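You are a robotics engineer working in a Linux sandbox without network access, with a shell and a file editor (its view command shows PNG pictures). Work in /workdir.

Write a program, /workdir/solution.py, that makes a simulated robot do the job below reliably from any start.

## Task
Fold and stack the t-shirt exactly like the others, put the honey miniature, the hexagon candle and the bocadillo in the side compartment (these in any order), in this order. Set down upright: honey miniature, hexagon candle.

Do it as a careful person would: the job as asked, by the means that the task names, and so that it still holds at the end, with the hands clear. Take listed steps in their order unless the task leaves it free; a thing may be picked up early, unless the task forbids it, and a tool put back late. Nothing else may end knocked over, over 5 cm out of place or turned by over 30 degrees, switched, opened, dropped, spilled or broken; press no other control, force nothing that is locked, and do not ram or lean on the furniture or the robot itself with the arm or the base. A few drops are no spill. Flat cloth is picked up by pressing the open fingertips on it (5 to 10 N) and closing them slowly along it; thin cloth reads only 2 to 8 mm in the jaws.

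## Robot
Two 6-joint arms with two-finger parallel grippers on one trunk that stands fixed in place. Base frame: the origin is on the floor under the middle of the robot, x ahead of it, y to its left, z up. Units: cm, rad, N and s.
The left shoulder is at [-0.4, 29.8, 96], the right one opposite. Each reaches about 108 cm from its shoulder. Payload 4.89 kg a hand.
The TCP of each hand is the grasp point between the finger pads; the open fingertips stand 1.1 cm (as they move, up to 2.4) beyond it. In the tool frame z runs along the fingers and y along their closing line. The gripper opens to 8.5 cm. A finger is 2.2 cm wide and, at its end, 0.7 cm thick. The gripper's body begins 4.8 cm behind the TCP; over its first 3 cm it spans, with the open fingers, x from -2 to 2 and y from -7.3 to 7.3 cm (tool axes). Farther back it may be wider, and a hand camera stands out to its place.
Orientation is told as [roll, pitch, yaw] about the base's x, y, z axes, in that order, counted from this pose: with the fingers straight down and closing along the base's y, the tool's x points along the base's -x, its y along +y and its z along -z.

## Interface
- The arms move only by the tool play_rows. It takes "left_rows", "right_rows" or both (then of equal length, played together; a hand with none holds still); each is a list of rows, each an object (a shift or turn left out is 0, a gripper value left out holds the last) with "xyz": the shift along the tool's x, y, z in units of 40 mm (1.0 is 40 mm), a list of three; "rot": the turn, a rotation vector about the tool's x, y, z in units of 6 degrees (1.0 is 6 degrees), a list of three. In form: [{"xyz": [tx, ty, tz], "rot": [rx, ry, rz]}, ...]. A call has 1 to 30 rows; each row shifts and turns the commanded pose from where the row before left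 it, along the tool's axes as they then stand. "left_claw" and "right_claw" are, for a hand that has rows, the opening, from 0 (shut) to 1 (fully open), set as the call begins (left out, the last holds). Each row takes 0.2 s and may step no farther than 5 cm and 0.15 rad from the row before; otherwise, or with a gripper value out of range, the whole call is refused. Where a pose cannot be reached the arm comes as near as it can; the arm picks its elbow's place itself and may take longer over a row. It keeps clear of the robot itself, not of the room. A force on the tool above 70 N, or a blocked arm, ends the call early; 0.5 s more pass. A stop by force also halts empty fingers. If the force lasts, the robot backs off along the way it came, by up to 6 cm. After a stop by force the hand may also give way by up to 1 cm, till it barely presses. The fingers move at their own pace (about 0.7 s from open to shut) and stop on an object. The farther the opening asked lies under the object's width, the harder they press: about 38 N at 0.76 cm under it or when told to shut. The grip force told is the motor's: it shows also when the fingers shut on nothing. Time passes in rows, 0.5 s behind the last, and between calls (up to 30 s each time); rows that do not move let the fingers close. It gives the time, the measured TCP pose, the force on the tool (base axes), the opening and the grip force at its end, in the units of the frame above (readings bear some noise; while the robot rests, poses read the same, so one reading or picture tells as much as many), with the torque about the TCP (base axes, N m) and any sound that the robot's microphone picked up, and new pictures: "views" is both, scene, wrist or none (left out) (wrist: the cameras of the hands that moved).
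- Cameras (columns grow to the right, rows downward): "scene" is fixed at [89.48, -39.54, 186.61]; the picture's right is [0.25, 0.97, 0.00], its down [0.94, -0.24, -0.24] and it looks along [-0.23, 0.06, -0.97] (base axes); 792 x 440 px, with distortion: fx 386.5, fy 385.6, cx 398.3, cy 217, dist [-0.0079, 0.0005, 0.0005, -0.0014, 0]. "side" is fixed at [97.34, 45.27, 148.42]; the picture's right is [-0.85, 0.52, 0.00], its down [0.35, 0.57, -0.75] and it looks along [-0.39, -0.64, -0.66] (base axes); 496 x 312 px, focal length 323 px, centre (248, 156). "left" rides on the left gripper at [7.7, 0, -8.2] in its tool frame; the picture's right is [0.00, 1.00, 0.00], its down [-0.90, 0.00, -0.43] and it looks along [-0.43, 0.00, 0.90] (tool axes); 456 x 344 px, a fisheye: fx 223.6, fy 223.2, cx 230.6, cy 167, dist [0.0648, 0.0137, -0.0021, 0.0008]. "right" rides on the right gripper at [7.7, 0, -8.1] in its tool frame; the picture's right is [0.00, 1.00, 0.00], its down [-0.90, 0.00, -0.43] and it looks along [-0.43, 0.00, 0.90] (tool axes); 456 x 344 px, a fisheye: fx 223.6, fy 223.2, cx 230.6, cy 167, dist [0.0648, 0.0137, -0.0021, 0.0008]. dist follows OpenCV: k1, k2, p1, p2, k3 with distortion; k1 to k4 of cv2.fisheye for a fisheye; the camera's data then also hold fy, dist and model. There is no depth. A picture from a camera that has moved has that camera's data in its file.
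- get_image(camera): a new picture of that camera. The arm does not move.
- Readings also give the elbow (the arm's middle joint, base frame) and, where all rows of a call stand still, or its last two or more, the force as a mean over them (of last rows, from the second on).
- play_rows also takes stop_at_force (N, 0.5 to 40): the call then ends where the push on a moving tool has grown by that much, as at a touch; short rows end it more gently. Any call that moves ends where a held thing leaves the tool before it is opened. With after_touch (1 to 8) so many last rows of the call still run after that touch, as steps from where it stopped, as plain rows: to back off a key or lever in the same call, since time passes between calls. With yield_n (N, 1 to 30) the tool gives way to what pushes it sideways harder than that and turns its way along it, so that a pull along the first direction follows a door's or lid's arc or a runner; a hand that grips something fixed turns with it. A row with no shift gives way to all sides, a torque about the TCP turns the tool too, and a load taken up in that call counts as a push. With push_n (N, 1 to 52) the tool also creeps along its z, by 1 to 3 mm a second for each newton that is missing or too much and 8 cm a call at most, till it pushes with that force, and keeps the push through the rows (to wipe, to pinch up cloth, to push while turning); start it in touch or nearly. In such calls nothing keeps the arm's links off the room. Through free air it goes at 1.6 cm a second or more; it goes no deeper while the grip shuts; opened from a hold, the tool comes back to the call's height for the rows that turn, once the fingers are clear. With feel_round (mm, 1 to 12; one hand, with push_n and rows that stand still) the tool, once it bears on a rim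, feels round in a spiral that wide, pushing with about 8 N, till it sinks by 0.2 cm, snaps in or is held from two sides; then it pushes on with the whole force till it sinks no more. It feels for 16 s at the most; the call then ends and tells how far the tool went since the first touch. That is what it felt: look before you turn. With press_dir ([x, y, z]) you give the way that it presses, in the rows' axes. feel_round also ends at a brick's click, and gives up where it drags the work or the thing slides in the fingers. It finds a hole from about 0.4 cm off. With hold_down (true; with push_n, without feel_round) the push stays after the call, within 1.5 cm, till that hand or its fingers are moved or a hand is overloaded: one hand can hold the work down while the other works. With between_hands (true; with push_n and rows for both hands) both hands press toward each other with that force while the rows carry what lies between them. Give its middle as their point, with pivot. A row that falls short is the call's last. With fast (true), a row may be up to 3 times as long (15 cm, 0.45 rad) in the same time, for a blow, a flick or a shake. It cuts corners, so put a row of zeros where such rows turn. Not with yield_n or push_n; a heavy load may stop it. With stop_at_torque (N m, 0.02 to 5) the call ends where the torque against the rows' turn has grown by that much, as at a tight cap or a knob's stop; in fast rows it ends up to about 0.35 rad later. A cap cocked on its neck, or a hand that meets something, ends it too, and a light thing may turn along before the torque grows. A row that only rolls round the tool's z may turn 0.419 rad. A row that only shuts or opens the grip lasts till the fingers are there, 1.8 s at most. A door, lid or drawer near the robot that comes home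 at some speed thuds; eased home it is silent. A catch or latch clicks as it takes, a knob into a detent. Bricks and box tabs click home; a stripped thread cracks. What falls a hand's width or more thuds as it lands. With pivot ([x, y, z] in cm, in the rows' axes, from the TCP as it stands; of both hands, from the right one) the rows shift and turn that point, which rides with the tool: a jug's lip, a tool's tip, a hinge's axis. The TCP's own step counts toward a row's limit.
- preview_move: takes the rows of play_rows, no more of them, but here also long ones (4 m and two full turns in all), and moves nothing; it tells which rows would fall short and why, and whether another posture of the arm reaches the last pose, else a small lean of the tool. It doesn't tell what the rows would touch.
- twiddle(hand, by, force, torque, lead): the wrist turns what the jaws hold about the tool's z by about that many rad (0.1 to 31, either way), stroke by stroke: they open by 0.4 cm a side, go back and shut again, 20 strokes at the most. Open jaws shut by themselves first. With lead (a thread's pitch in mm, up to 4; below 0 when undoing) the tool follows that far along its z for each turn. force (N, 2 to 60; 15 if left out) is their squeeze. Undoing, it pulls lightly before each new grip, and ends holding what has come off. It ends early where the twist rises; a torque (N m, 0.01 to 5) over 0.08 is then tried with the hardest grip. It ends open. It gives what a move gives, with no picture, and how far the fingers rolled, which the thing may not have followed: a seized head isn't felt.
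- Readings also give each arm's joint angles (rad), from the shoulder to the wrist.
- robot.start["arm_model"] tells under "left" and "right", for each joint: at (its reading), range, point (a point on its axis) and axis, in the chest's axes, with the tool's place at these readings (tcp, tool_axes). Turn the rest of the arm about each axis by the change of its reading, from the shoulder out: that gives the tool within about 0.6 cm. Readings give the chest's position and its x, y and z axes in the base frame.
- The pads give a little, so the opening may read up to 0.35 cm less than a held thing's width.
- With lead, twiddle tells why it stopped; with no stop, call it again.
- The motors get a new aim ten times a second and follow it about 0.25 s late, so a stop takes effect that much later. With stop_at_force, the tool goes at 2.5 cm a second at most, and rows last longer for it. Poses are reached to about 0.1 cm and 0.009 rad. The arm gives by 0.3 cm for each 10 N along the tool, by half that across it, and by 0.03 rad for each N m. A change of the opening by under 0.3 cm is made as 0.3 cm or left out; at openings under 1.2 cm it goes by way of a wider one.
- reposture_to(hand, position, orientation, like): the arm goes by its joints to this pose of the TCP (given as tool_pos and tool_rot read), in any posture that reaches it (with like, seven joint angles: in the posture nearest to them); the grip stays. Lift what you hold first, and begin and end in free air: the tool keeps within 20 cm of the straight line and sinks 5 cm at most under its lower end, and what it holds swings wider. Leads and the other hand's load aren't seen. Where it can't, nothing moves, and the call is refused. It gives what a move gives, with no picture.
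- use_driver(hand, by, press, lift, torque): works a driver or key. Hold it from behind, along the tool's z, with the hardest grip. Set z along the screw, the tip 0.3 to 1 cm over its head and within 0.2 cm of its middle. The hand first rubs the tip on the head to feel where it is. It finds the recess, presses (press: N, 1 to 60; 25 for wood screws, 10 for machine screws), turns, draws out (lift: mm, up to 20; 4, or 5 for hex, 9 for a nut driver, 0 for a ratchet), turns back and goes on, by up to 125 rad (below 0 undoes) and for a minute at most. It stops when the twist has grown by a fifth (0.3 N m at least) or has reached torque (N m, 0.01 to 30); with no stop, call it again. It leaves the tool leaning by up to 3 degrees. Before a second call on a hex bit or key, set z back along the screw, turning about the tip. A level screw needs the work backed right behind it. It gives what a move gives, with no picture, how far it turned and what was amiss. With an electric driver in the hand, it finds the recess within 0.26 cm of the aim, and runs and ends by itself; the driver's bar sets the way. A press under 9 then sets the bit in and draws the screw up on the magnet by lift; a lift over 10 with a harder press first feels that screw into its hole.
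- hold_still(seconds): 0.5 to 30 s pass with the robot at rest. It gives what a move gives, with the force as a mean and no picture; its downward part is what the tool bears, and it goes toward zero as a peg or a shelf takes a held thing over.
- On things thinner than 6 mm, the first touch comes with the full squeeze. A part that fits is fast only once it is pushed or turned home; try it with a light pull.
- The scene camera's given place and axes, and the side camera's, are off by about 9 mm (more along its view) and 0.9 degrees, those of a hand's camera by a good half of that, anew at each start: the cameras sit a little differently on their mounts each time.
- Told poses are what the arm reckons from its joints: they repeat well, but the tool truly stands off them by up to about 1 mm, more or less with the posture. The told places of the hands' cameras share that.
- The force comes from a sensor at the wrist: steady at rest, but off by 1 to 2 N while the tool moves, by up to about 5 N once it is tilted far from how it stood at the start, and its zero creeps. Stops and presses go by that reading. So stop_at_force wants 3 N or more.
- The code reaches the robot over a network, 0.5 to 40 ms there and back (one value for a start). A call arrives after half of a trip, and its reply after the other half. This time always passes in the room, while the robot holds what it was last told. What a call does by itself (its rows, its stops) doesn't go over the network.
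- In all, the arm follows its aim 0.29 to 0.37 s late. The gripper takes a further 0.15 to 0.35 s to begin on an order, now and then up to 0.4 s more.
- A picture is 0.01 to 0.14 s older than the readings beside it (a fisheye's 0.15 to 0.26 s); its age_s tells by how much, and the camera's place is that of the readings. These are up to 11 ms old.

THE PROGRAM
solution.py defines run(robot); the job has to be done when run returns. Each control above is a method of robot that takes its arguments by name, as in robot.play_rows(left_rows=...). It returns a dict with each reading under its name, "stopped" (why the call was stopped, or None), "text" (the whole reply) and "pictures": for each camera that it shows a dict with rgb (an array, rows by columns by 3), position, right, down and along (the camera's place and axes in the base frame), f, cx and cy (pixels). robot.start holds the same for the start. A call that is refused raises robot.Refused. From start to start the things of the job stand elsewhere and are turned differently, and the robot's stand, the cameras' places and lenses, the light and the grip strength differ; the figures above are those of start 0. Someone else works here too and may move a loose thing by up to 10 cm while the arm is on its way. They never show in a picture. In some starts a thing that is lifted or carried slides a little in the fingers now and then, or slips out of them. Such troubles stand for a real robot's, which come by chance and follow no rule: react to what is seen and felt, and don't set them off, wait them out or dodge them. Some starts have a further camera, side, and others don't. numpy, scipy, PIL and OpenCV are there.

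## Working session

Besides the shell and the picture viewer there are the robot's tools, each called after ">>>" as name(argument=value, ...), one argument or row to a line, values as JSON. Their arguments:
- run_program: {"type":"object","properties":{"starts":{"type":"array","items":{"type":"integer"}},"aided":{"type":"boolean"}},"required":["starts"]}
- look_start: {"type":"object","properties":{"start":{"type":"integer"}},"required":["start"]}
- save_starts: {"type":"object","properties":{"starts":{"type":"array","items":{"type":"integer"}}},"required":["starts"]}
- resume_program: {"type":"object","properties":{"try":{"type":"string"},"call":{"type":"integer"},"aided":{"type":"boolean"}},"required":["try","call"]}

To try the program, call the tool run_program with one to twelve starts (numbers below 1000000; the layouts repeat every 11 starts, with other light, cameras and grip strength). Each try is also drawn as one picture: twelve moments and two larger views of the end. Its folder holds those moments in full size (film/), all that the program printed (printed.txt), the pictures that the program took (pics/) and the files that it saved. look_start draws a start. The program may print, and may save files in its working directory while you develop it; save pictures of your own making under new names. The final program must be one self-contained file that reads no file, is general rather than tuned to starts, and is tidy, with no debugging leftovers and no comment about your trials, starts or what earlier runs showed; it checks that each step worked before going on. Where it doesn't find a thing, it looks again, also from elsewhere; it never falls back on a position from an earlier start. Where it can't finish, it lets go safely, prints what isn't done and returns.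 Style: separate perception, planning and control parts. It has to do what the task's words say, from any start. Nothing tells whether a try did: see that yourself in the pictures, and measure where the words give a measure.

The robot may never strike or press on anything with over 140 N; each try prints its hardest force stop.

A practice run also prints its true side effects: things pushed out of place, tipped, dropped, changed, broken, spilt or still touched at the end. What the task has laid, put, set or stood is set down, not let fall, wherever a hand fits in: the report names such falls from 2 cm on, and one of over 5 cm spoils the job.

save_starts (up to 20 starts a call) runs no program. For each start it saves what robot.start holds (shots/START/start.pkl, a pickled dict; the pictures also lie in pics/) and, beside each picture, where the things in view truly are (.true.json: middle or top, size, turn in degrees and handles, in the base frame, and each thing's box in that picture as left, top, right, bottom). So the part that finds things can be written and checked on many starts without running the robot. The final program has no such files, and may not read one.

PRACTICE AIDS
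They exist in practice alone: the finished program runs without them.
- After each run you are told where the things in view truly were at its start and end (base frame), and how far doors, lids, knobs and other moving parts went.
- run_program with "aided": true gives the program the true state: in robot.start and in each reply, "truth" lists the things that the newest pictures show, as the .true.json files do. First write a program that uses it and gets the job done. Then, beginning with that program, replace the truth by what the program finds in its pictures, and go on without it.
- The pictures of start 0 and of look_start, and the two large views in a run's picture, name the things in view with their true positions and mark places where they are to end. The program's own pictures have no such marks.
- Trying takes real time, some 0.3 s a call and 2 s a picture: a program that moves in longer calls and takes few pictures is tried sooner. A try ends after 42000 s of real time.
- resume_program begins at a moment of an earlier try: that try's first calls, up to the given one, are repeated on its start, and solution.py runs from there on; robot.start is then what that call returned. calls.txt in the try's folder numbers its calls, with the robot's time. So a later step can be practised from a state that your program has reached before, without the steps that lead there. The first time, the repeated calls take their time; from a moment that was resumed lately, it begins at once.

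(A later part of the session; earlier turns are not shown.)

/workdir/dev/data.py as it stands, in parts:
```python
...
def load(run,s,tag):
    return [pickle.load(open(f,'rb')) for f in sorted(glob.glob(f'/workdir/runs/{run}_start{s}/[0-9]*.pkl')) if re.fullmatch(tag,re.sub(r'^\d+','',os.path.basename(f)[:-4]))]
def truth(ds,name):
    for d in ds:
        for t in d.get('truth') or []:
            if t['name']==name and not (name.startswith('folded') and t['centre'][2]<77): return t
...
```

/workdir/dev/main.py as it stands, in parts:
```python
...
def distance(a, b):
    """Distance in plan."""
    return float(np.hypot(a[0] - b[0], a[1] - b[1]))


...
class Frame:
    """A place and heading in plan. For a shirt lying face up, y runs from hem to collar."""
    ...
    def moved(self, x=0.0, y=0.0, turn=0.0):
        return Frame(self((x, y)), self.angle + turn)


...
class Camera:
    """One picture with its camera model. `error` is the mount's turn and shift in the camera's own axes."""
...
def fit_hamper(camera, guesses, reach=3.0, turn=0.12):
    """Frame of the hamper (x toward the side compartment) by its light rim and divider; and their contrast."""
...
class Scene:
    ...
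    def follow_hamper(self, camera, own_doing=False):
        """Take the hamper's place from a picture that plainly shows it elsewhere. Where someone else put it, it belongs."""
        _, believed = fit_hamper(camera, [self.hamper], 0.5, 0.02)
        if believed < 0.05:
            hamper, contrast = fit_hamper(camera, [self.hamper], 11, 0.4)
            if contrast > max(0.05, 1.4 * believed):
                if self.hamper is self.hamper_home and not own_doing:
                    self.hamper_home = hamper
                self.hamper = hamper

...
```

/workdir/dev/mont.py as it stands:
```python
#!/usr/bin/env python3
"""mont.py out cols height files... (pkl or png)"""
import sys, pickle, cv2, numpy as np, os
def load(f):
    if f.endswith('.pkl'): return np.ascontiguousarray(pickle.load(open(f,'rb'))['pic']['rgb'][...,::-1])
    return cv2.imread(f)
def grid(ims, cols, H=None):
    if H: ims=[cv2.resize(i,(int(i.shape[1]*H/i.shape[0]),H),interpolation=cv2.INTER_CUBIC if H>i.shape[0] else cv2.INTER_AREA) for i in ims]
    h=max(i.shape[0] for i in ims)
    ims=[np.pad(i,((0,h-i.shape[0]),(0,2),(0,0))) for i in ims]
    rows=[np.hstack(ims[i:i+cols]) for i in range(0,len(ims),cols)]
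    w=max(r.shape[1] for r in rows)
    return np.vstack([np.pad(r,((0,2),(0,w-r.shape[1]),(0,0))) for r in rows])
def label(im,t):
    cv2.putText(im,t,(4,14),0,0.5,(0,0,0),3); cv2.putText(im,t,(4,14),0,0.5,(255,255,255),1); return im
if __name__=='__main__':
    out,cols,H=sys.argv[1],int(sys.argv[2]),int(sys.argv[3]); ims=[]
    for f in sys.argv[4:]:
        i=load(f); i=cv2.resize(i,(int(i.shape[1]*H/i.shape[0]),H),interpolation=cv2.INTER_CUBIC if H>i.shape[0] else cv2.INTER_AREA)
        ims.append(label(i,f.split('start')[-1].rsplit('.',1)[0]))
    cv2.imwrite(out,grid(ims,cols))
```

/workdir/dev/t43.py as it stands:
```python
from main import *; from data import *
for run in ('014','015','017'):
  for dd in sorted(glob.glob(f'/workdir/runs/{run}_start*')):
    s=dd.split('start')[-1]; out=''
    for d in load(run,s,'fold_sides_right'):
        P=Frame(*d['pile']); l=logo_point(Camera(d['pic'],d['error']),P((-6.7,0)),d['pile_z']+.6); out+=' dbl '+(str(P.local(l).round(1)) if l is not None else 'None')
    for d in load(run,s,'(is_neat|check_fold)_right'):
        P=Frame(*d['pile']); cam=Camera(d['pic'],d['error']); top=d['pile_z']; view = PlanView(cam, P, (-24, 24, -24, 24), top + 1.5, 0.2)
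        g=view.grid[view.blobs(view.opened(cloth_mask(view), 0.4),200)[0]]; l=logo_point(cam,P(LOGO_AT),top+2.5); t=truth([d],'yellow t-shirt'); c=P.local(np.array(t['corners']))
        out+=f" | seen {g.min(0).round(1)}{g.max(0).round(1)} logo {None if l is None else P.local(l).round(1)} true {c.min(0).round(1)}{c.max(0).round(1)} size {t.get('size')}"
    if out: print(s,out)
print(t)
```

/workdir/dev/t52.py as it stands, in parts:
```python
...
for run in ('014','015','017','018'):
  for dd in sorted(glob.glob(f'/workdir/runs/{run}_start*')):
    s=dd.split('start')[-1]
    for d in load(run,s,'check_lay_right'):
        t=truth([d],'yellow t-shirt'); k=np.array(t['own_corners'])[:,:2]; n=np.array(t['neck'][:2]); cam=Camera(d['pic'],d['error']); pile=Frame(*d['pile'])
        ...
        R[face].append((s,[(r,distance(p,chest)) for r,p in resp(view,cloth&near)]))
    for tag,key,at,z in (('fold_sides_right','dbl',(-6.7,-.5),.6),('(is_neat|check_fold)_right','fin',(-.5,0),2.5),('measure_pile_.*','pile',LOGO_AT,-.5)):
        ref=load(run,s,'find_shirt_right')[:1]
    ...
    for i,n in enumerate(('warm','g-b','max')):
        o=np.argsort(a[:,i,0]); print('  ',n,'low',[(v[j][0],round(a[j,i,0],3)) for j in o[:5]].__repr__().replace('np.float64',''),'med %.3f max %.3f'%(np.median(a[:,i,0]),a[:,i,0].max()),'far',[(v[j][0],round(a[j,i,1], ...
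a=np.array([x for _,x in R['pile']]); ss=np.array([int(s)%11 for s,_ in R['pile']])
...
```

>>> resume_program(
  try="018_start554",
  call=102,
  aided=true,
)

```text
start 554: the program ran to its end; ended at 163 s after 11 calls; force stops 0; side effects: farm tee is still touched; picture: runs/021_start554/film.png
truly, at the start (base frame, cm): yellow t-shirt middle [90.0, -82.6, 77.7], its own corners (two of the hem, then the upper outer ends) [[92.7, -80.4, 74.7], [89.2, -81.1, 74.6], [80.2, -78.8, 74.6], [97.3, -89.6, 75.0]], the middle of its top edge [87.6, -86.8, 74.7], 19% lying open; honey miniature middle [51.3, -40.7, 78.1], turned 156.0 degrees; side compartment top [44.4, -5.0, 75.1], turned 142.0 degrees; hexagon candle middle [44.6, -37.7, 77.8], turned 156.0 degrees; bocadillo middle [37.4, -34.5, 76.6], turned 156.0 degrees; folded yellow t-shirt middle [58.4, -15.7, 78.2], turned 143.0 degrees; gift hamper middle [54.5, -12.8, 76.3], turned 142.0 degrees; folded yellow t-shirt middle [58.5, -16.5, 76.1], turned 142.0 degrees; gift board middle [44.2, -37.5, 74.9], turned 156.0 degrees
truly, at the end (base frame, cm): yellow t-shirt middle [63.8, -17.1, 79.3], its own corners (two of the hem, then the upper outer ends) [[69.8, -28.1, 74.7], [48.4, -18.0, 80.4], [46.3, -8.7, 78.5], [80.4, -29.5, 75.6]], the middle of its top edge [57.1, -25.5, 79.8], 45% lying open; honey miniature middle [51.3, -40.7, 78.1], turned 156.0 degrees; side compartment top [44.5, -5.0, 75.1], turned 142.0 degrees; hexagon candle middle [44.6, -37.7, 77.8], turned 156.0 degrees; bocadillo middle [37.4, -34.5, 76.6], turned 156.0 degrees; folded yellow t-shirt middle [58.7, -15.8, 78.2], turned 142.0 degrees; folded yellow t-shirt middle [58.7, -16.5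, 76.1], turned 141.0 degrees; gift hamper middle [54.6, -12.8, 76.3], turned 142.0 degrees; gift board middle [44.2, -37.5, 74.9], turned 156.0 degrees
start 154.0 l z81.92 F[ 3.  1. 10.] T[-0.18  0.08  0.09] w5.56 r z81.81 F[ 1.  1. 11.] T[-0.12 -0.13 -0.01] w5.6 [[0.0, 0.0, 0]]
left half 156.1 l z82.22 F[ 5.  1. 16.] T[-0.29 -0.24  0.  ] w2.88 r z81.81 F[ 1.  1. 10.] T[-0.09 -0.12 -0.01] w5.6 [[0.0, 0.0, 0]]
left 157.8 l z82.38 F[1. 2. 8.] T[-0.29  0.04  0.  ] w0.44 r z81.81 F[ 1.  1. 11.] T[-0.1  -0.14  0.  ] w5.6 [[0.0, 0.0, 0]]
right half 160.2 l z82.38 F[ 1. -2.  8.] T[-0.18 -0.04 -0.01] w0.44 r z82.14 F[ 4. -1. 18.] T[ 0.32 -0.15 -0.02] w2.92 [[-0.2, -0.0, 0]]
right 161.9 l z82.37 F[ 4. -0.  8.] T[-0.17 -0.01  0.06] w0.44 r z82.23 F[1. 2. 8.] T[-0.14 -0.02 -0.02] w0.6 [[-0.3, -0.1, 0]]
up 162.9 l z85.03 F[1. 1. 1.] T[-0.19  0.16  0.06] w0.44 r z84.91 F[-0.  0. -0.] T[-0.08 -0.03 -0.01] w0.56 [[-0.3, -0.1, 0]]
```

```bash
cd /workdir/dev; cat > t54.py <<'EOF'
from main import *; from data import *
from multiprocessing import Pool
def job(a):
    run,s=a; out=[]
    for tag in ('check_lay_right','fold_sides_right','pack_.*'):
        for d in load(run,s,tag)[:2]:
            t=truth([d],'side compartment')
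            if t is None: continue
            ang=np.radians(t['turn']); T=Frame(t['top'],ang+np.pi/2).moved(-12.8); cam=Camera(d['pic'],d['error'])
            P=Frame(*d['pile']); T=min((T,Frame(t['top'],ang-np.pi/2).moved(-12.8)),key=lambda F:distance(F.origin,P.origin))
            b=fit_hamper(cam,[T],.5,.02)[1]; F,c=fit_hamper(cam,[T],11,.4); bs=[fit_hamper(cam,[T.moved(*m)],.5,.02)[1] for m in ((2,0),(-3.5,0),(0,2),(6,5,.2))]
            out.append((run,s,tag[:4],b,c,distance(F.origin,T.origin),*bs))
    return out
jobs=[(run,dd.split('start')[-1]) for run in ('015','017','018') for dd in sorted(glob.glob(f'/workdir/runs/{run}_start*'))]
with Pool(4) as p: R=sum(p.map(job,jobs),[])
for tag in ('chec','fold','pack'):
    a=np.array([r[3:] for r in R if r[2]==tag]); print(tag,len(a),'believed',np.percentile(a[:,0],(0,10,50,100)).round(3).tolist(),'wrong fits',[(r[1],round(r[3],3),round(r[4],3),round(r[5],1)) for r in R if r[2]==tag and r[5]>1.0].__repr__().replace('np.float64',''))
    print('   c/b',np.percentile(a[:,1]/a[:,0],(50,90,100)),'ratio when shifted',[np.percentile(a[:,1]/np.maximum(a[:,i],1e-3),(0,10,50)).round(2).tolist() for i in (3,4,5,6)])
EOF
nproc; python t54.py
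```

```text
2multiprocessing.pool.RemoteTraceback: 
"""
Traceback (most recent call last):
  File "/workdir/dev/t54.py", line 9, in job
    ang=np.radians(t['turn']); T=Frame(t['top'],ang+np.pi/2).moved(-12.8); cam=Camera(d['pic'],d['error'])
                   ~^^^^^^^^
KeyError: 'turn'
"""

The above exception was the direct cause of the following exception:

Traceback (most recent call last):
  File "/workdir/dev/t54.py", line 15, in <module>
    with Pool(4) as p: R=sum(p.map(job,jobs),[])
                             ~~~~~^^^^^^^^^^
KeyError: 'turn'
```

```bash
cd /workdir/dev; python -c "
from data import *
d=load('018',550,'pack_.*')[0]; print(truth([d],'side compartment'))"; sed -i "s/t\['turn'\]/t['yaw_deg'] if 'yaw_deg' in t else next(v for k,v in t.items() if 'turn' in k or 'yaw' in k)/" t54.py; python t54.py
```

```text
{'name': 'side compartment', 'top': [51.3, 16.6, 75.1], 'size': [9.0, 26.4], 'yaw': 135.0}
chec 38 believed [0.019, 0.032, 0.046, 0.062] wrong fits [('551', 0.038, 0.042, 9.2)]
   c/b [1.  1.  1.1] ratio when shifted [[1.23, 1.44, 1.9], [1.0, 1.23, 1.59], [1.02, 1.2, 1.65], [1.61, 3.34, 5.28]]
fold 27 believed [0.028, 0.045, 0.051, 0.06] wrong fits []
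   c/b [1. 1. 1.] ratio when shifted [[1.55, 1.59, 1.7], [1.74, 1.76, 1.96], [1.41, 1.55, 1.97], [5.45, 5.81, 9.51]]
pack 21 believed [0.054, 0.062, 0.069, 0.075] wrong fits []
   c/b [1. 1. 1.] ratio when shifted [[1.32, 1.37, 1.49], [1.6, 1.94, 2.06], [1.29, 1.54, 1.72], [5.24, 5.87, 8.29]]
```

```bash
cd /workdir/dev; cat > t55.py <<'EOF'
import sys; from data import *
for run in sys.argv[1:]:
  for dd in sorted(glob.glob(f'/workdir/runs/{run}_start*')):
    s=dd.split('start')[-1]; L=open(dd+'/log.txt').read()
    for blk in L.split('> take_shoulders')[1:]:
        a,_,b=blk.partition('take_shoulders'); W=lambda t:re.findall(r'w([\d.]+) R.* w([\d.]+)',t)
        p=[w for l in a.split('\n') if ' pinch ' in l for w in W(l)]; st=[w for l in b.split('lay_double')[1].split('\n') if 'stretch' in l for w in W(l)] if '> lay_double' in b else []
        fs=b.split('> fold_sides')[1].split('_pat')[0] if '> fold_sides' in b else ''
        print(s,'shoulders',*['/'.join(x) for x in p],'| held',*['/'.join(x) for x in st[-1:]],'| line',*['/'.join(w) for l in fs.split('\n') if ' pinch ' in l for w in W(l)],'| held',*['/'.join(w) for l in fs.split('\n') if 'stretch' in l for w in W(l)])
EOF
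python t55.py 018; sed -i "s/for run in ('014','015','017'):/import sys\nfor run in sys.argv[1:]:/; s/ size {t.get('size')}//; /^print(t)/d" t43.py; python t43.py 018 | cut -c1-210
```

```text
550 shoulders 0.24/3.44 0.24/0.2 | held 0.24/0.2 | line 0.6/5.56 0.6/0.64 | held 0.48/0.6
551 shoulders 0.22/3.4 0.22/0.22 | held 0.22/0.22 | line 0.59/5.51 0.59/0.78 | held 0.55/0.7
552 shoulders 0.24/3.39 0.24/0.24 | held 0.24/0.21 | line 0.45/5.55 0.45/0.6 | held 0.45/0.51
553 shoulders 0.24/3.4 0.24/0.24 | held 0.24/0.24 | line 0.68/5.52 0.68/0.68 | held 0.64/0.64
553 shoulders 0.24/3.4 0.24/0.4 | held 0.24/0.36 | line 0.8/5.64 0.76/0.84 | held 0.64/0.68 0.64/0.68
554 shoulders 0.2/3.4 0.2/0.24 | held 0.2/0.2 | line 0.68/5.6 0.64/0.68 | held 0.44/0.68
554 shoulders 0.24/3.44 0.24/0.36 | held 0.24/0.32 | line 0.72/5.6 0.6/0.64 | held 0.6/0.64 0.6/0.64
555 shoulders 0.25/3.4 0.25/0.25 | held 0.25/0.25 | line 0.72/5.55 0.68/0.72 | held 0.65/0.65
556 shoulders 0.24/3.39 0.24/0.21 | held 0.24/0.21 | line 8.52/0.45 4.05/0.69 | held 0.24/0.39 0.24/0.39 0.24/0.39 0.27/0.33 0.27/0.33 0.27/0.36
558 shoulders 0.24/3.44 0.24/0.2 | held 0.24/0.2 | line 0.72/5.56 0.72/0.44 0.72/0.6 | held 0.6/0.56
559 shoulders 0.33/3.45 0.33/0.25 | held 0.28/0.25 | line 0.75/5.55 0.75/0.45 0.75/0.68 | held 0.72/0.65 0.68/0.65
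560 shoulders 0.23/3.41 0.23/0.2 | held 0.23/0.2 | line 0.68/5.56 0.68/0.64 | held 0.6/0.6
550  dbl [-6.2 -0.6] | seen [ -9.6 -11.4][10.2 11.4] logo [-0.9  0.3] true [ -9.5 -11.2][ 9.9 10. ]
551  dbl [-6.7 -0.6] | seen [ -9.6 -11. ][10.2 12. ] logo [-0.9  0.4] true [ -9.7 -10.7][10.3 10.4]
552  dbl [-6.8 -0.2] | seen [ -9.2 -11.2][10.2 11.6] logo [-1.3  0.6] true [ -9.4 -10.6][ 9.1 10.9]
553  dbl [-7.1 -0.3] dbl [-7.2  0.2] | seen [ -9.2 -11.6][ 9.8 11.4] logo [-0.   0.4] true [ -8.9 -11.3][ 9.5 10. ] | seen [ -8.8 -13.2][ 9.4 11.8] logo [-0.8  0. ] true [ -9.1 -13.1][ 8.9 10.3]
554  dbl [-7.3 -0.3] dbl [-6.6  0.5] | seen [-10.8 -12.4][ 9.8 10.6] logo [-0.6 -0. ] true [-10.3 -12.4][9.5 8.8] | seen [-14.6 -11.8][ 8.8 11.4] logo [-0.   0.3] true [ -8.1 -11.7][ 8.8 10.8] | seen [-15.2 -11
555  dbl [-7.  0.] | seen [ -9.  -11.8][ 9.6 10.6] logo [-0.7 -0.2] true [ -9.2 -11.7][9.2 9.5]
558  dbl [-6.3 -0.7] | seen [ -9.4 -10.8][10.6 11.2] logo [0.6 0. ] true [-9.6 -9.2][10.1  8.8]
559  dbl [-7.  -0.4] | seen [ -9.4 -12.2][11.2 11.8] logo [0.4 0.7] true [ -9.1 -11.2][11.5 10.7]
560  dbl [-5.9 -1.1] | seen [ -9.2 -11.2][ 9.6 12. ] logo [-1.   0.8] true [ -8.8 -10.4][ 9.5 11.5]
```

```bash
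cd /workdir; wc -l dev/src/*.py; cat solution.py
```

```text
   87 dev/src/10_head.py
  120 dev/src/20_geometry.py
  103 dev/src/30_camera.py
  149 dev/src/40_layout.py
   91 dev/src/50_shirt_eyes.py
   48 dev/src/55_gift_eyes.py
  301 dev/src/60_planning.py
  141 dev/src/70_control.py
  169 dev/src/80_scene.py
  304 dev/src/85_shirt.py
  116 dev/src/90_gifts.py
 1629 total
import sys
sys.path.insert(0, '/workdir/dev')
def run(robot):
    import rs
    rs.run(robot)
```

```bash
cd /workdir/dev/src; cat 10_head.py 20_geometry.py 30_camera.py 40_layout.py
```

```text
"""Fold a t-shirt onto its pile in a gift hamper, then put three gifts into the hamper's side compartment.

The shirt is hung from a sleeve, stretched along its diagonal and dragged out flat, which lays the
shoulders bare. Held by the shoulders it is laid double on the pile, then lifted along one side line
and laid down again so that both sides fold under. The gifts follow one by one.

Parts: geometry, perception, planning, control, and the job itself. Units: cm, rad, N.
A pose is [x, y, z, yaw, lean_x, lean_y] of the shut fingertips; the lean is the way they point.
"""
from collections import namedtuple
from itertools import product

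import cv2
import numpy as np
from scipy import ndimage
from scipy.optimize import least_squares
from scipy.spatial.transform import Rotation

HANDS = ("left", "right")
OTHER = {"left": "right", "right": "left"}
SIDE = {"left": 1, "right": -1}
ARM_BASE = {"left": np.array([6.0, 42.0, 96.0]), "right": np.array([6.0, -42.0, 96.0])}
FINGERS_DOWN = np.diag([-1.0, 1.0, -1.0])
TIP = 2.45                                  # shut fingertips beyond the TCP
OPEN = 8.5
CAMERA_MOUNT = np.array([7.7, 0.0, -8.15])  # in the tool frame
UP = np.array([0.0, 0.0, 1.0, 0.0, 0.0, 0.0])

TABLE_Z = 74.5
RIM_Z = TABLE_Z + 3.6
HAMPER_FLOOR_Z = TABLE_Z + 0.6
BOARD_Z = TABLE_Z + 0.8
HAMPER_SIZE = (36.0, 28.0)
DIVIDER_X = 7.9                             # from the hamper's middle toward the side compartment
COMPARTMENT_X = 12.7
PILE_HALF = (9.45, 11.3)
LOGO_DEPTH = 0.5                            # a folded shirt's top sags this far below its edges
LOGO_AT = np.array([-0.2, -0.85])           # the chest print, from the middle of a folded shirt
NECK_Y = 44.0                               # shirt frame: the hem lies at y = 0
CHEST_Y = 32.0
GOOD_COLLAR = 0.45                          # mean misfit of a shoulder line that lies flat
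SHOULDER_X = 14.5
SHOULDER_JAWS = 3.4
SHOULDER_BITE = 2.2                         # how far in from the shoulder line the inner finger comes down
DIAGONAL = {"right": np.array([-22.6, 34.1]), "left": np.array([15.4, 3.1])}    # a sleeve's tip and the far hem corner
HANG_SKEW = 0.588                           # how far askew the shirt hangs from its diagonal
CATCH_Z = 105.5                             # where the hanging shirt's lowest point is seen and caught best
LAY_RUN = 29.0                              # how far the hands travel as they lay it out
LAY_DRIFT = (0.5, -3.2, 0.0)                # the shift and turn by which they drag it along
FIRM_CLOTH = 0.13                           # jaw openings: a firm pinch of cloth, and more than cloth can be
THICKEST_CLOTH = 1.6


def regular_polygon(radius, corners):
    angles = np.arange(corners) * 2 * np.pi / corners
    return radius * np.c_[np.cos(angles), np.sin(angles)]


# A gift's outline is that of its top; the jaws close along its y, where it is `width` wide.
# Its sign tells yellow (+1) from red (-1); its favour makes up for corners that blur in a picture.
GiftKind = namedtuple("GiftKind", "name sign outline symmetry width height favour")
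GIFT_KINDS = (
    GiftKind("honey miniature", 1, regular_polygon(1.95, 36), 0.0, 4.2, 5.7, 0.0),
    GiftKind("hexagon candle", 1, regular_polygon(2.08, 6), np.pi / 3, 3.6, 5.0, 0.08),
    GiftKind("bocadillo", -1, np.array([(-2.5, -1.7), (2.5, -1.7), (2.5, 1.7), (-2.5, 1.7)]), np.pi, 3.4, 2.6, 0.0),
)
Gift = namedtuple("Gift", "kind place angle score")
Spot = namedtuple("Spot", "sign place")
Footprint = namedtuple("Footprint", "middle outline")
Grip = namedtuple("Grip", "place inward on_sleeve")     # where to take up the loose shirt

# Longest shift and turn in a row, and over how many rows corners are rounded off.
Pace = namedtuple("Pace", "step turn smooth")
BRISK = Pace(11, 0.35, 2)
PLAIN = Pace(4.8, 0.14, 1)
SWAYLESS = Pace(7, 0.25, 5.5)
LOWERING = Pace(3.3, 0.14, 1.7)
LAYING = Pace(2.6, 0.2, 1.5)
CARRYING = Pace(4, 0.3, 2)
SLIDING = Pace(1.6, 0.04, 4)
FEELING = Pace(0.3, 0.14, 1)


class Setback(Exception):
    """A step did not work out; the job may take another run at it."""


# ======================================================================================
# Geometry
# ======================================================================================

def unit(v):
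    v = np.asarray(v, float)
    return v / max(np.linalg.norm(v), 1e-9)


def heading(angle):
    return np.array([np.cos(angle), np.sin(angle)])


def azimuth(v):
    return float(np.arctan2(v[1], v[0]))


def wrap(angle, period=2 * np.pi):
    return (angle + period / 2) % period - period / 2


def distance(a, b):
    """Distance in plan."""
    return float(np.hypot(a[0] - b[0], a[1] - b[1]))


def shift(xy, z=0.0):
    """A pure shift, to be added to a pose."""
    return np.array([xy[0], xy[1], z, 0.0, 0.0, 0.0])


def rectangle(half_x, half_y):
    return np.array([(-half_x, -half_y), (half_x, -half_y), (half_x, half_y), (-half_x, half_y)])


def along_outline(polygon, spacing):
    """Points along a closed polygon, and the outward normal at each (for a counter-clockwise one)."""
    points, normals = [], []
    for a, b in zip(polygon, np.roll(polygon, -1, 0)):
        count = max(1, int(round(np.linalg.norm(b - a) / spacing)))
        points += [a + (b - a) * (i + 0.5) / count for i in range(count)]
        normals += [unit([b[1] - a[1], a[0] - b[0]])] * count
    return np.array(points), np.array(normals)


def outside(polygon, points):
    """Signed distance of points from a convex polygon, positive outside."""
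    points = np.asarray(points, float)
    edges = np.roll(polygon, -1, 0) - polygon
    lengths = np.linalg.norm(edges, axis=1)
    tangents = edges / lengths[:, None]
    normals = np.c_[tangents[:, 1], -tangents[:, 0]]
    normals *= np.sign(((polygon - polygon.mean(0)) * normals).sum(1))[:, None]
    across = points @ normals.T - (polygon * normals).sum(1)
    along = points @ tangents.T - (polygon * tangents).sum(1)
    gap = np.hypot(across, along - np.clip(along, 0, lengths)).min(-1)
    return np.where(across.max(-1) > 0, gap, -gap)


def convex_hull(points, tolerance=0.0):
    hull = cv2.convexHull(np.asarray(points, np.float32))
    return cv2.approxPolyDP(hull, max(tolerance, 1e-3), True)[:, 0].astype(float)


class Frame:
    """A place and heading in plan. For a shirt lying face up, y runs from hem to collar."""

    def __init__(self, origin, angle):
        self.origin = np.array(origin[:2], float)
        self.angle = float(angle)
        self.x, self.y = heading(angle - np.pi / 2), heading(angle)

    def __call__(self, points):
        return self.origin + np.asarray(points, float) @ np.array([self.x, self.y])

    def local(self, points):
        return (np.asarray(points, float)[..., :2] - self.origin) @ np.array([self.x, self.y]).T

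    def moved(self, x=0.0, y=0.0, turn=0.0):
        return Frame(self((x, y)), self.angle + turn)


BASE_FRAME = Frame((0, 0), np.pi / 2)
HAMPER_BOX = rectangle(*np.array(HAMPER_SIZE) / 2)
PILE_BOX = rectangle(*PILE_HALF)


def pose(xy, z, yaw, lean=0.0, toward=None):
    return np.r_[xy[0], xy[1], z, yaw, lean * heading(yaw if toward is None else toward)]


def tool_axes(p):
    lean, yaw = (cv2.Rodrigues(np.array(v, float))[0] for v in ([p[5], -p[4], 0], [0, 0, p[3]]))
    return lean @ yaw @ FINGERS_DOWN


def tcp_of(p):
    axes = tool_axes(p)
    return p[:3] - axes[:, 2] * TIP, axes


def pose_of(position, roll_pitch_yaw, near_yaw):
    axes = Rotation.from_euler("xyz", roll_pitch_yaw).as_matrix() @ FINGERS_DOWN
    z = axes[:, 2]
    lean = unit(z[:2]) * np.arccos(np.clip(-z[2], -1, 1))
    upright = Rotation.from_rotvec([-lean[1], lean[0], 0]).as_matrix() @ axes @ FINGERS_DOWN
    return np.r_[position + z * TIP, near_yaw + wrap(azimuth(upright[:, 0]) - near_yaw), lean]


def finger_retreat(width):
    """How far the fingertips draw back as they open to this width."""
    return 1.35 * (width / OPEN) ** 2.4


def top_edge(x):
    """Height of a flat shirt's upper outline (collar, shoulder, sleeve) over its hem."""
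    return np.interp(np.abs(x), [0, 2.5, 5.1, 7, 10, 15, 20, 24.5],
                     [43.2, 43.25, NECK_Y, 42.6, 41.3, 39.1, 35.4, 31.5])


# ======================================================================================
# Perception
# ======================================================================================

class Camera:
    """One picture with its camera model. `error` is the mount's turn and shift in the camera's own axes."""

    def __init__(self, picture, error=None):
        self.picture = picture
        self.rgb = picture["rgb"]
        self.axes = np.array([picture["right"], picture["down"], picture["along"]], float)
        self.position = np.array(picture["position"], float)
        if error is not None:
            self.position = self.position + error[3:] @ self.axes
            self.axes = Rotation.from_rotvec(error[:3]).as_matrix() @ self.axes
        self.focal = np.array([picture["f"], picture.get("fy", picture["f"])], float)
        self.centre = np.array([picture["cx"], picture["cy"]], float)
        self.fisheye = picture.get("model") == "fisheye"
        self.dist = np.array(picture.get("dist", [0] * 5), float)

    def _bend(self, angle):
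        return angle * np.polyval(np.r_[self.dist[3::-1], 1], angle * angle)

    def project(self, points):
        q = (np.asarray(points, float) - self.position) @ self.axes.T
        if self.fisheye:
            radius = np.hypot(q[..., 0], q[..., 1]) + 1e-9
            flat = q[..., :2] * (self._bend(np.minimum(np.arctan2(radius, q[..., 2]), 1.6)) / radius)[..., None]
        else:
            x, y = np.moveaxis(q[..., :2] / np.maximum(q[..., 2:], 1e-3), -1, 0)
            k1, k2, p1, p2, k3 = self.dist
            r2 = np.minimum(x * x + y * y, 4)
            gain = 1 + r2 * (k1 + r2 * (k2 + r2 * k3))
            flat = np.stack([x * gain + 2 * p1 * x * y + p2 * (r2 + 2 * x * x),
                             y * gain + p1 * (r2 + 2 * y * y) + 2 * p2 * x * y], -1)
        return flat * self.focal + self.centre

    def rays(self, pixels):
        """Unit view directions through pixels of a hand's (fisheye) camera."""
        flat = (np.asarray(pixels, float) - self.centre) / self.focal
        radius = np.linalg.norm(flat, axis=-1, keepdims=True) + 1e-9
        angles = np.linspace(0, 1.6, 400)
        angle = np.interp(radius, self._bend(angles), angles)
        return np.concatenate([flat / radius * np.sin(angle), np.cos(angle)], -1) @ self.axes

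    def behind_fingers(self, points):
        """Which points the open gripper hides from the camera that rides on it."""
        right, down, along = np.moveaxis((points - self.position) @ self.axes.T, -1, 0)
        to_fingers = (CAMERA_MOUNT[0] - 1.1) / np.maximum(0.9 * down + 0.43 * along, 1e-6)
        y, z = np.abs(right * to_fingers), CAMERA_MOUNT[2] + (0.9 * along - 0.43 * down) * to_fingers
        return self.fisheye & ((z < 1.4) & (y > np.clip(3.8 + 0.3 * z, 2.7, 4)) & (y < 6.3 - z) | (z < -6))

    def colours(self):
        """Log colour: differences between its channels hardly change with light and shade."""
        return np.log(cv2.GaussianBlur(self.rgb.astype(np.float32), (0, 0), 0.7) + 12)


class PlanView:
    """A picture redrawn as a map of the level plane at height z, over a box in a frame."""

    def __init__(self, camera, frame, box, z, cell):
        self.frame, self.cell, self.corner = frame, cell, np.array([box[0], box[2]], float)
        self.grid = np.stack(np.meshgrid(np.arange(box[0], box[1], cell), np.arange(box[2], box[3], cell),
                                         indexing="ij"), -1)
        points = np.dstack([frame(self.grid), np.full(self.grid.shape[:2], z)])
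        pixels = camera.project(points).astype(np.float32)
        rows, columns = camera.rgb.shape[:2]
        self.seen = ((pixels >= 1) & (pixels <= (columns - 2, rows - 2))).all(-1) & ~camera.behind_fingers(points)
        colours = cv2.remap(camera.colours(), pixels[..., 0], pixels[..., 1], cv2.INTER_LINEAR,
                            borderMode=cv2.BORDER_REPLICATE)
        red, green, blue = np.moveaxis(colours, -1, 0)
        self.yellowness = np.where(self.seen, 2 * green - red - blue, 0)
        self.warmth = np.where(self.seen, red - blue, 0)
        self.greenness = np.where(self.seen, green - red, -0.3)
        self.brightness = (red + green) / 2

    def sample(self, field, points):
        index = np.moveaxis((np.asarray(points) - self.corner) / self.cell, -1, 0)
        return ndimage.map_coordinates(field, index, order=1, mode="nearest")

    def blur(self, field, sigma):
        return cv2.GaussianBlur(field.astype(np.float32), (0, 0), sigma / self.cell)

    def disc(self, radius):
        size = 2 * int(round(radius / self.cell)) + 1
        return cv2.getStructuringElement(cv2.MORPH_ELLIPSE, (size, size))

    def opened(self, mask, radius):
        return cv2.morphologyEx(mask.astype(np.uint8), cv2.MORPH_OPEN, self.disc(radius)) > 0

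    def closed(self, mask, radius):
        return cv2.morphologyEx(mask.astype(np.uint8), cv2.MORPH_CLOSE, self.disc(radius)) > 0

    def blobs(self, mask, least_area):
        """Connected parts of a mask, the largest first."""
        labels, count = ndimage.label(mask)
        areas = np.bincount(labels.ravel(), minlength=count + 1)[1:] * self.cell ** 2
        return [labels == i + 1 for i in np.argsort(-areas) if areas[i] >= least_area]

    def signed_distance(self, mask):
        return (ndimage.distance_transform_edt(~mask) - ndimage.distance_transform_edt(mask)) * self.cell


ROOM_BOX = (15, 155, -125, 115)
CLOTH_YELLOW = 0.4                          # yellowness: cloth about 0.7, wood 0.1, floor tiles -0.3
GLARE = np.log(235 + 12)                    # a brightness at which colours wash out


def best_placement(cost, start, spans, steps, rounds=3):
    """Grid search of cost(rows of [x, y, turn]) round a start, finer with each round."""
    best, spans, steps = np.array(start, float), np.array(spans, float), np.array(steps, float)
    for _ in range(rounds):
        ranges = [np.arange(-round(span / step), round(span / step) + 1) * step for span, step in zip(spans, steps)]
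        trials = best + np.stack(np.meshgrid(*ranges), -1).reshape(-1, 3)
        costs = cost(trials)
        best = trials[costs.argmin()]
        spans, steps = steps * (spans > 0), steps / 3
    return best, float(costs.min())


def placed(points, placements):
    """Template points under each of the placements [x, y, turn]."""
    cos, sin = np.cos(placements[:, 2:]), np.sin(placements[:, 2:])
    return np.stack([placements[:, :1] + cos * points[:, 0] - sin * points[:, 1],
                     placements[:, 1:2] + sin * points[:, 0] + cos * points[:, 1]], -1)


def cloth_mask(view):
    """Where the view shows shirt cloth; the threshold settles midway between cloth and surroundings."""
    values, level = view.yellowness[view.seen], CLOTH_YELLOW
    for _ in range(4):
        if min((values > level).sum(), (values <= level).sum()) < 20:
            break
        level = np.clip((np.median(values[values > level]) + np.percentile(values[values <= level], 70)) / 2, 0.3, 0.5)
    return ndimage.binary_fill_holes(view.yellowness > level)


def find_logo(view, cloth):
    """Middle of the round green print on the chest (in the view's frame), or None."""
    inner = ndimage.distance_transform_edt(cloth) * view.cell > 2.0
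    if not inner.any():
        return None

    def drop(field):
        return view.blur(field * cloth, 3) / np.maximum(view.blur(cloth, 3), 1e-3) - field

    darker, less_red, less_green = drop(view.brightness), drop(view.warmth), drop(view.warmth + view.greenness)
    printed = np.clip(np.minimum(darker, np.maximum(less_red, less_green)), 0, 0.25) * cloth     # a crease is darker, but not duller
    response = np.where(inner, view.blur(printed, 1.6), 0)
    if response.max() < 0.048:
        return None
    disc = np.clip(np.minimum(darker, less_green) - 0.03, 0, 0.1)
    centre = view.grid.reshape(-1, 2)[response.argmax()]
    for _ in range(4):
        weight = disc * (np.linalg.norm(view.grid - centre, axis=-1) < 3.1)
        if weight.any():
            centre = np.average(view.grid.reshape(-1, 2), 0, weight.ravel())
    return centre


def spot_pile(cameras):
    """Rough place of the pile: the most rectangular patch of cloth that has a logo in its middle."""
    found = []
    for camera in cameras:
        view = PlanView(camera, BASE_FRAME, ROOM_BOX, TABLE_Z + 4, 0.4)
        for blob in view.blobs(view.opened(ndimage.binary_fill_holes(view.yellowness > CLOTH_YELLOW), 1), 280):
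            centre, sides, _ = cv2.minAreaRect(view.grid[blob].astype(np.float32))
            misfit = np.abs(np.sort(sides) - 2 * np.array(PILE_HALF)).sum()
            gaps = 1 - blob.sum() * view.cell ** 2 / np.prod(sides)
            logo = find_logo(view, blob) if misfit < 9 and gaps < 0.25 else None
            if logo is not None and distance(logo, centre) < 4.5:
                found.append((misfit + 30 * gaps, tuple(logo)))
    return np.array(min(found)[1]) if found else None


def logo_point(camera, near, z):
    """Where a picture shows the logo of the cloth near a place, taken to lie at height z; or None."""
    view = PlanView(camera, Frame(near, np.pi / 2), (-12, 12, -12, 12), z, 0.15)
    centre = find_logo(view, ndimage.binary_fill_holes(view.yellowness > CLOTH_YELLOW))
    return None if centre is None else np.r_[view.frame(centre), z]


def calibrate(pictures, near, spread):
    """Mount error of a hand's camera, and the place of the pile's logo (known within `spread`), from pictures of it."""
    sightings = []
    for picture in pictures:
        camera = Camera(picture)
        point = logo_point(camera, near, near[2])
        if point is not None:
            sightings.append((picture, camera.project(point)))
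    if len(sightings) < 4:
        return None

    def residuals(x):
        misses = [(Camera(picture, x[:6]).project(x[6:]) - pixel) / 0.4 for picture, pixel in sightings]
        return np.concatenate(misses + [x[:3] / 0.007, x[3:6] / 0.4, (x[6:] - near) / spread])

    fit = least_squares(residuals, np.r_[np.zeros(6), near], loss="soft_l1", f_scale=2, x_scale=[0.01] * 3 + [1] * 6)
    return fit.x[:6], fit.x[6:]


def folded_outline():
    right = [(7.6, -10.7), (8.5, -9.6), (9.25, 8.6), (5.1, 11.0), (2.5, 10.2)]
    return np.array(right + [(-x, y) for x, y in right[::-1]])


def fit_pile(camera, logo):
    """Frame of the pile's top shirt, whose logo is known in space; and the misfit of its outline."""
    view = PlanView(camera, Frame(logo, np.pi / 2), (-20, 20, -20, 20), logo[2] - 0.4, 0.2)
    gap = view.signed_distance(view.opened(cloth_mask(view), 0.6))
    outline = along_outline(folded_outline(), 0.8)[0] - LOGO_AT

    def cost(placements):
        return np.minimum(np.abs(view.sample(gap, placed(outline, placements))), 1.5).mean(1)

    turn = best_placement(cost, (0, 0, 0), (0, 0, np.pi), (1, 1, 0.03), 1)[0]
    best, misfit = best_placement(cost, turn, (0.4, 0.4, 0.06), (0.2, 0.2, 0.02))
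    return Frame(logo, np.pi / 2 + best[2]).moved(*-LOGO_AT), misfit


def fit_hamper(camera, guesses, reach=3.0, turn=0.12):
    """Frame of the hamper (x toward the side compartment) by its light rim and divider; and their contrast."""
    half_x, half_y = np.array(HAMPER_SIZE) / 2 - 0.4
    across = np.arange(-half_y + 1, half_y, 0.7)
    rim = np.vstack([along_outline(rectangle(half_x, half_y), 0.7)[0], np.c_[np.full_like(across, DIVIDER_X), across]])
    fits = []
    for guess in guesses:
        extent = 24 + reach
        view = PlanView(camera, guess, (-extent, extent, -extent, extent), RIM_Z, 0.15)
        ridge = np.clip(view.blur(view.brightness, 0.25) - view.blur(view.brightness, 0.8), -0.08, 0.08) * view.seen
        best, cost = best_placement(lambda p: -view.sample(ridge, placed(rim, p)).mean(1),
                                    (0, 0, 0), (reach, reach, turn), (0.45, 0.45, 0.03))
        fits.append((guess.moved(*best), -cost))
    return max(fits, key=lambda fit: fit[1])


def find_table(cameras, inside):
    """Outline of the table top: wood in some picture, and in none a gap through which the floor shows."""
    wood = floor = False
    for camera in cameras:
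        view = PlanView(camera, BASE_FRAME, ROOM_BOX, TABLE_Z, 0.7)
        steep = np.linalg.norm(view.grid - camera.position[:2], axis=-1) < 1.7 * (camera.position[2] - TABLE_Z)
        telling = steep & (view.warmth > 0.4)
        wood = wood | telling & (view.yellowness > -0.04)
        floor = floor | view.opened(telling & (view.yellowness < -0.15), 0.7)
    top = ndimage.binary_fill_holes(wood & ~view.closed(floor, 2))
    for blob in view.blobs(view.opened(top, 5), 1500):
        if view.sample(blob.astype(float), np.array([inside[:2]]))[0] > 0.5:
            return convex_hull(view.grid[blob], 1.0)
    return None
```

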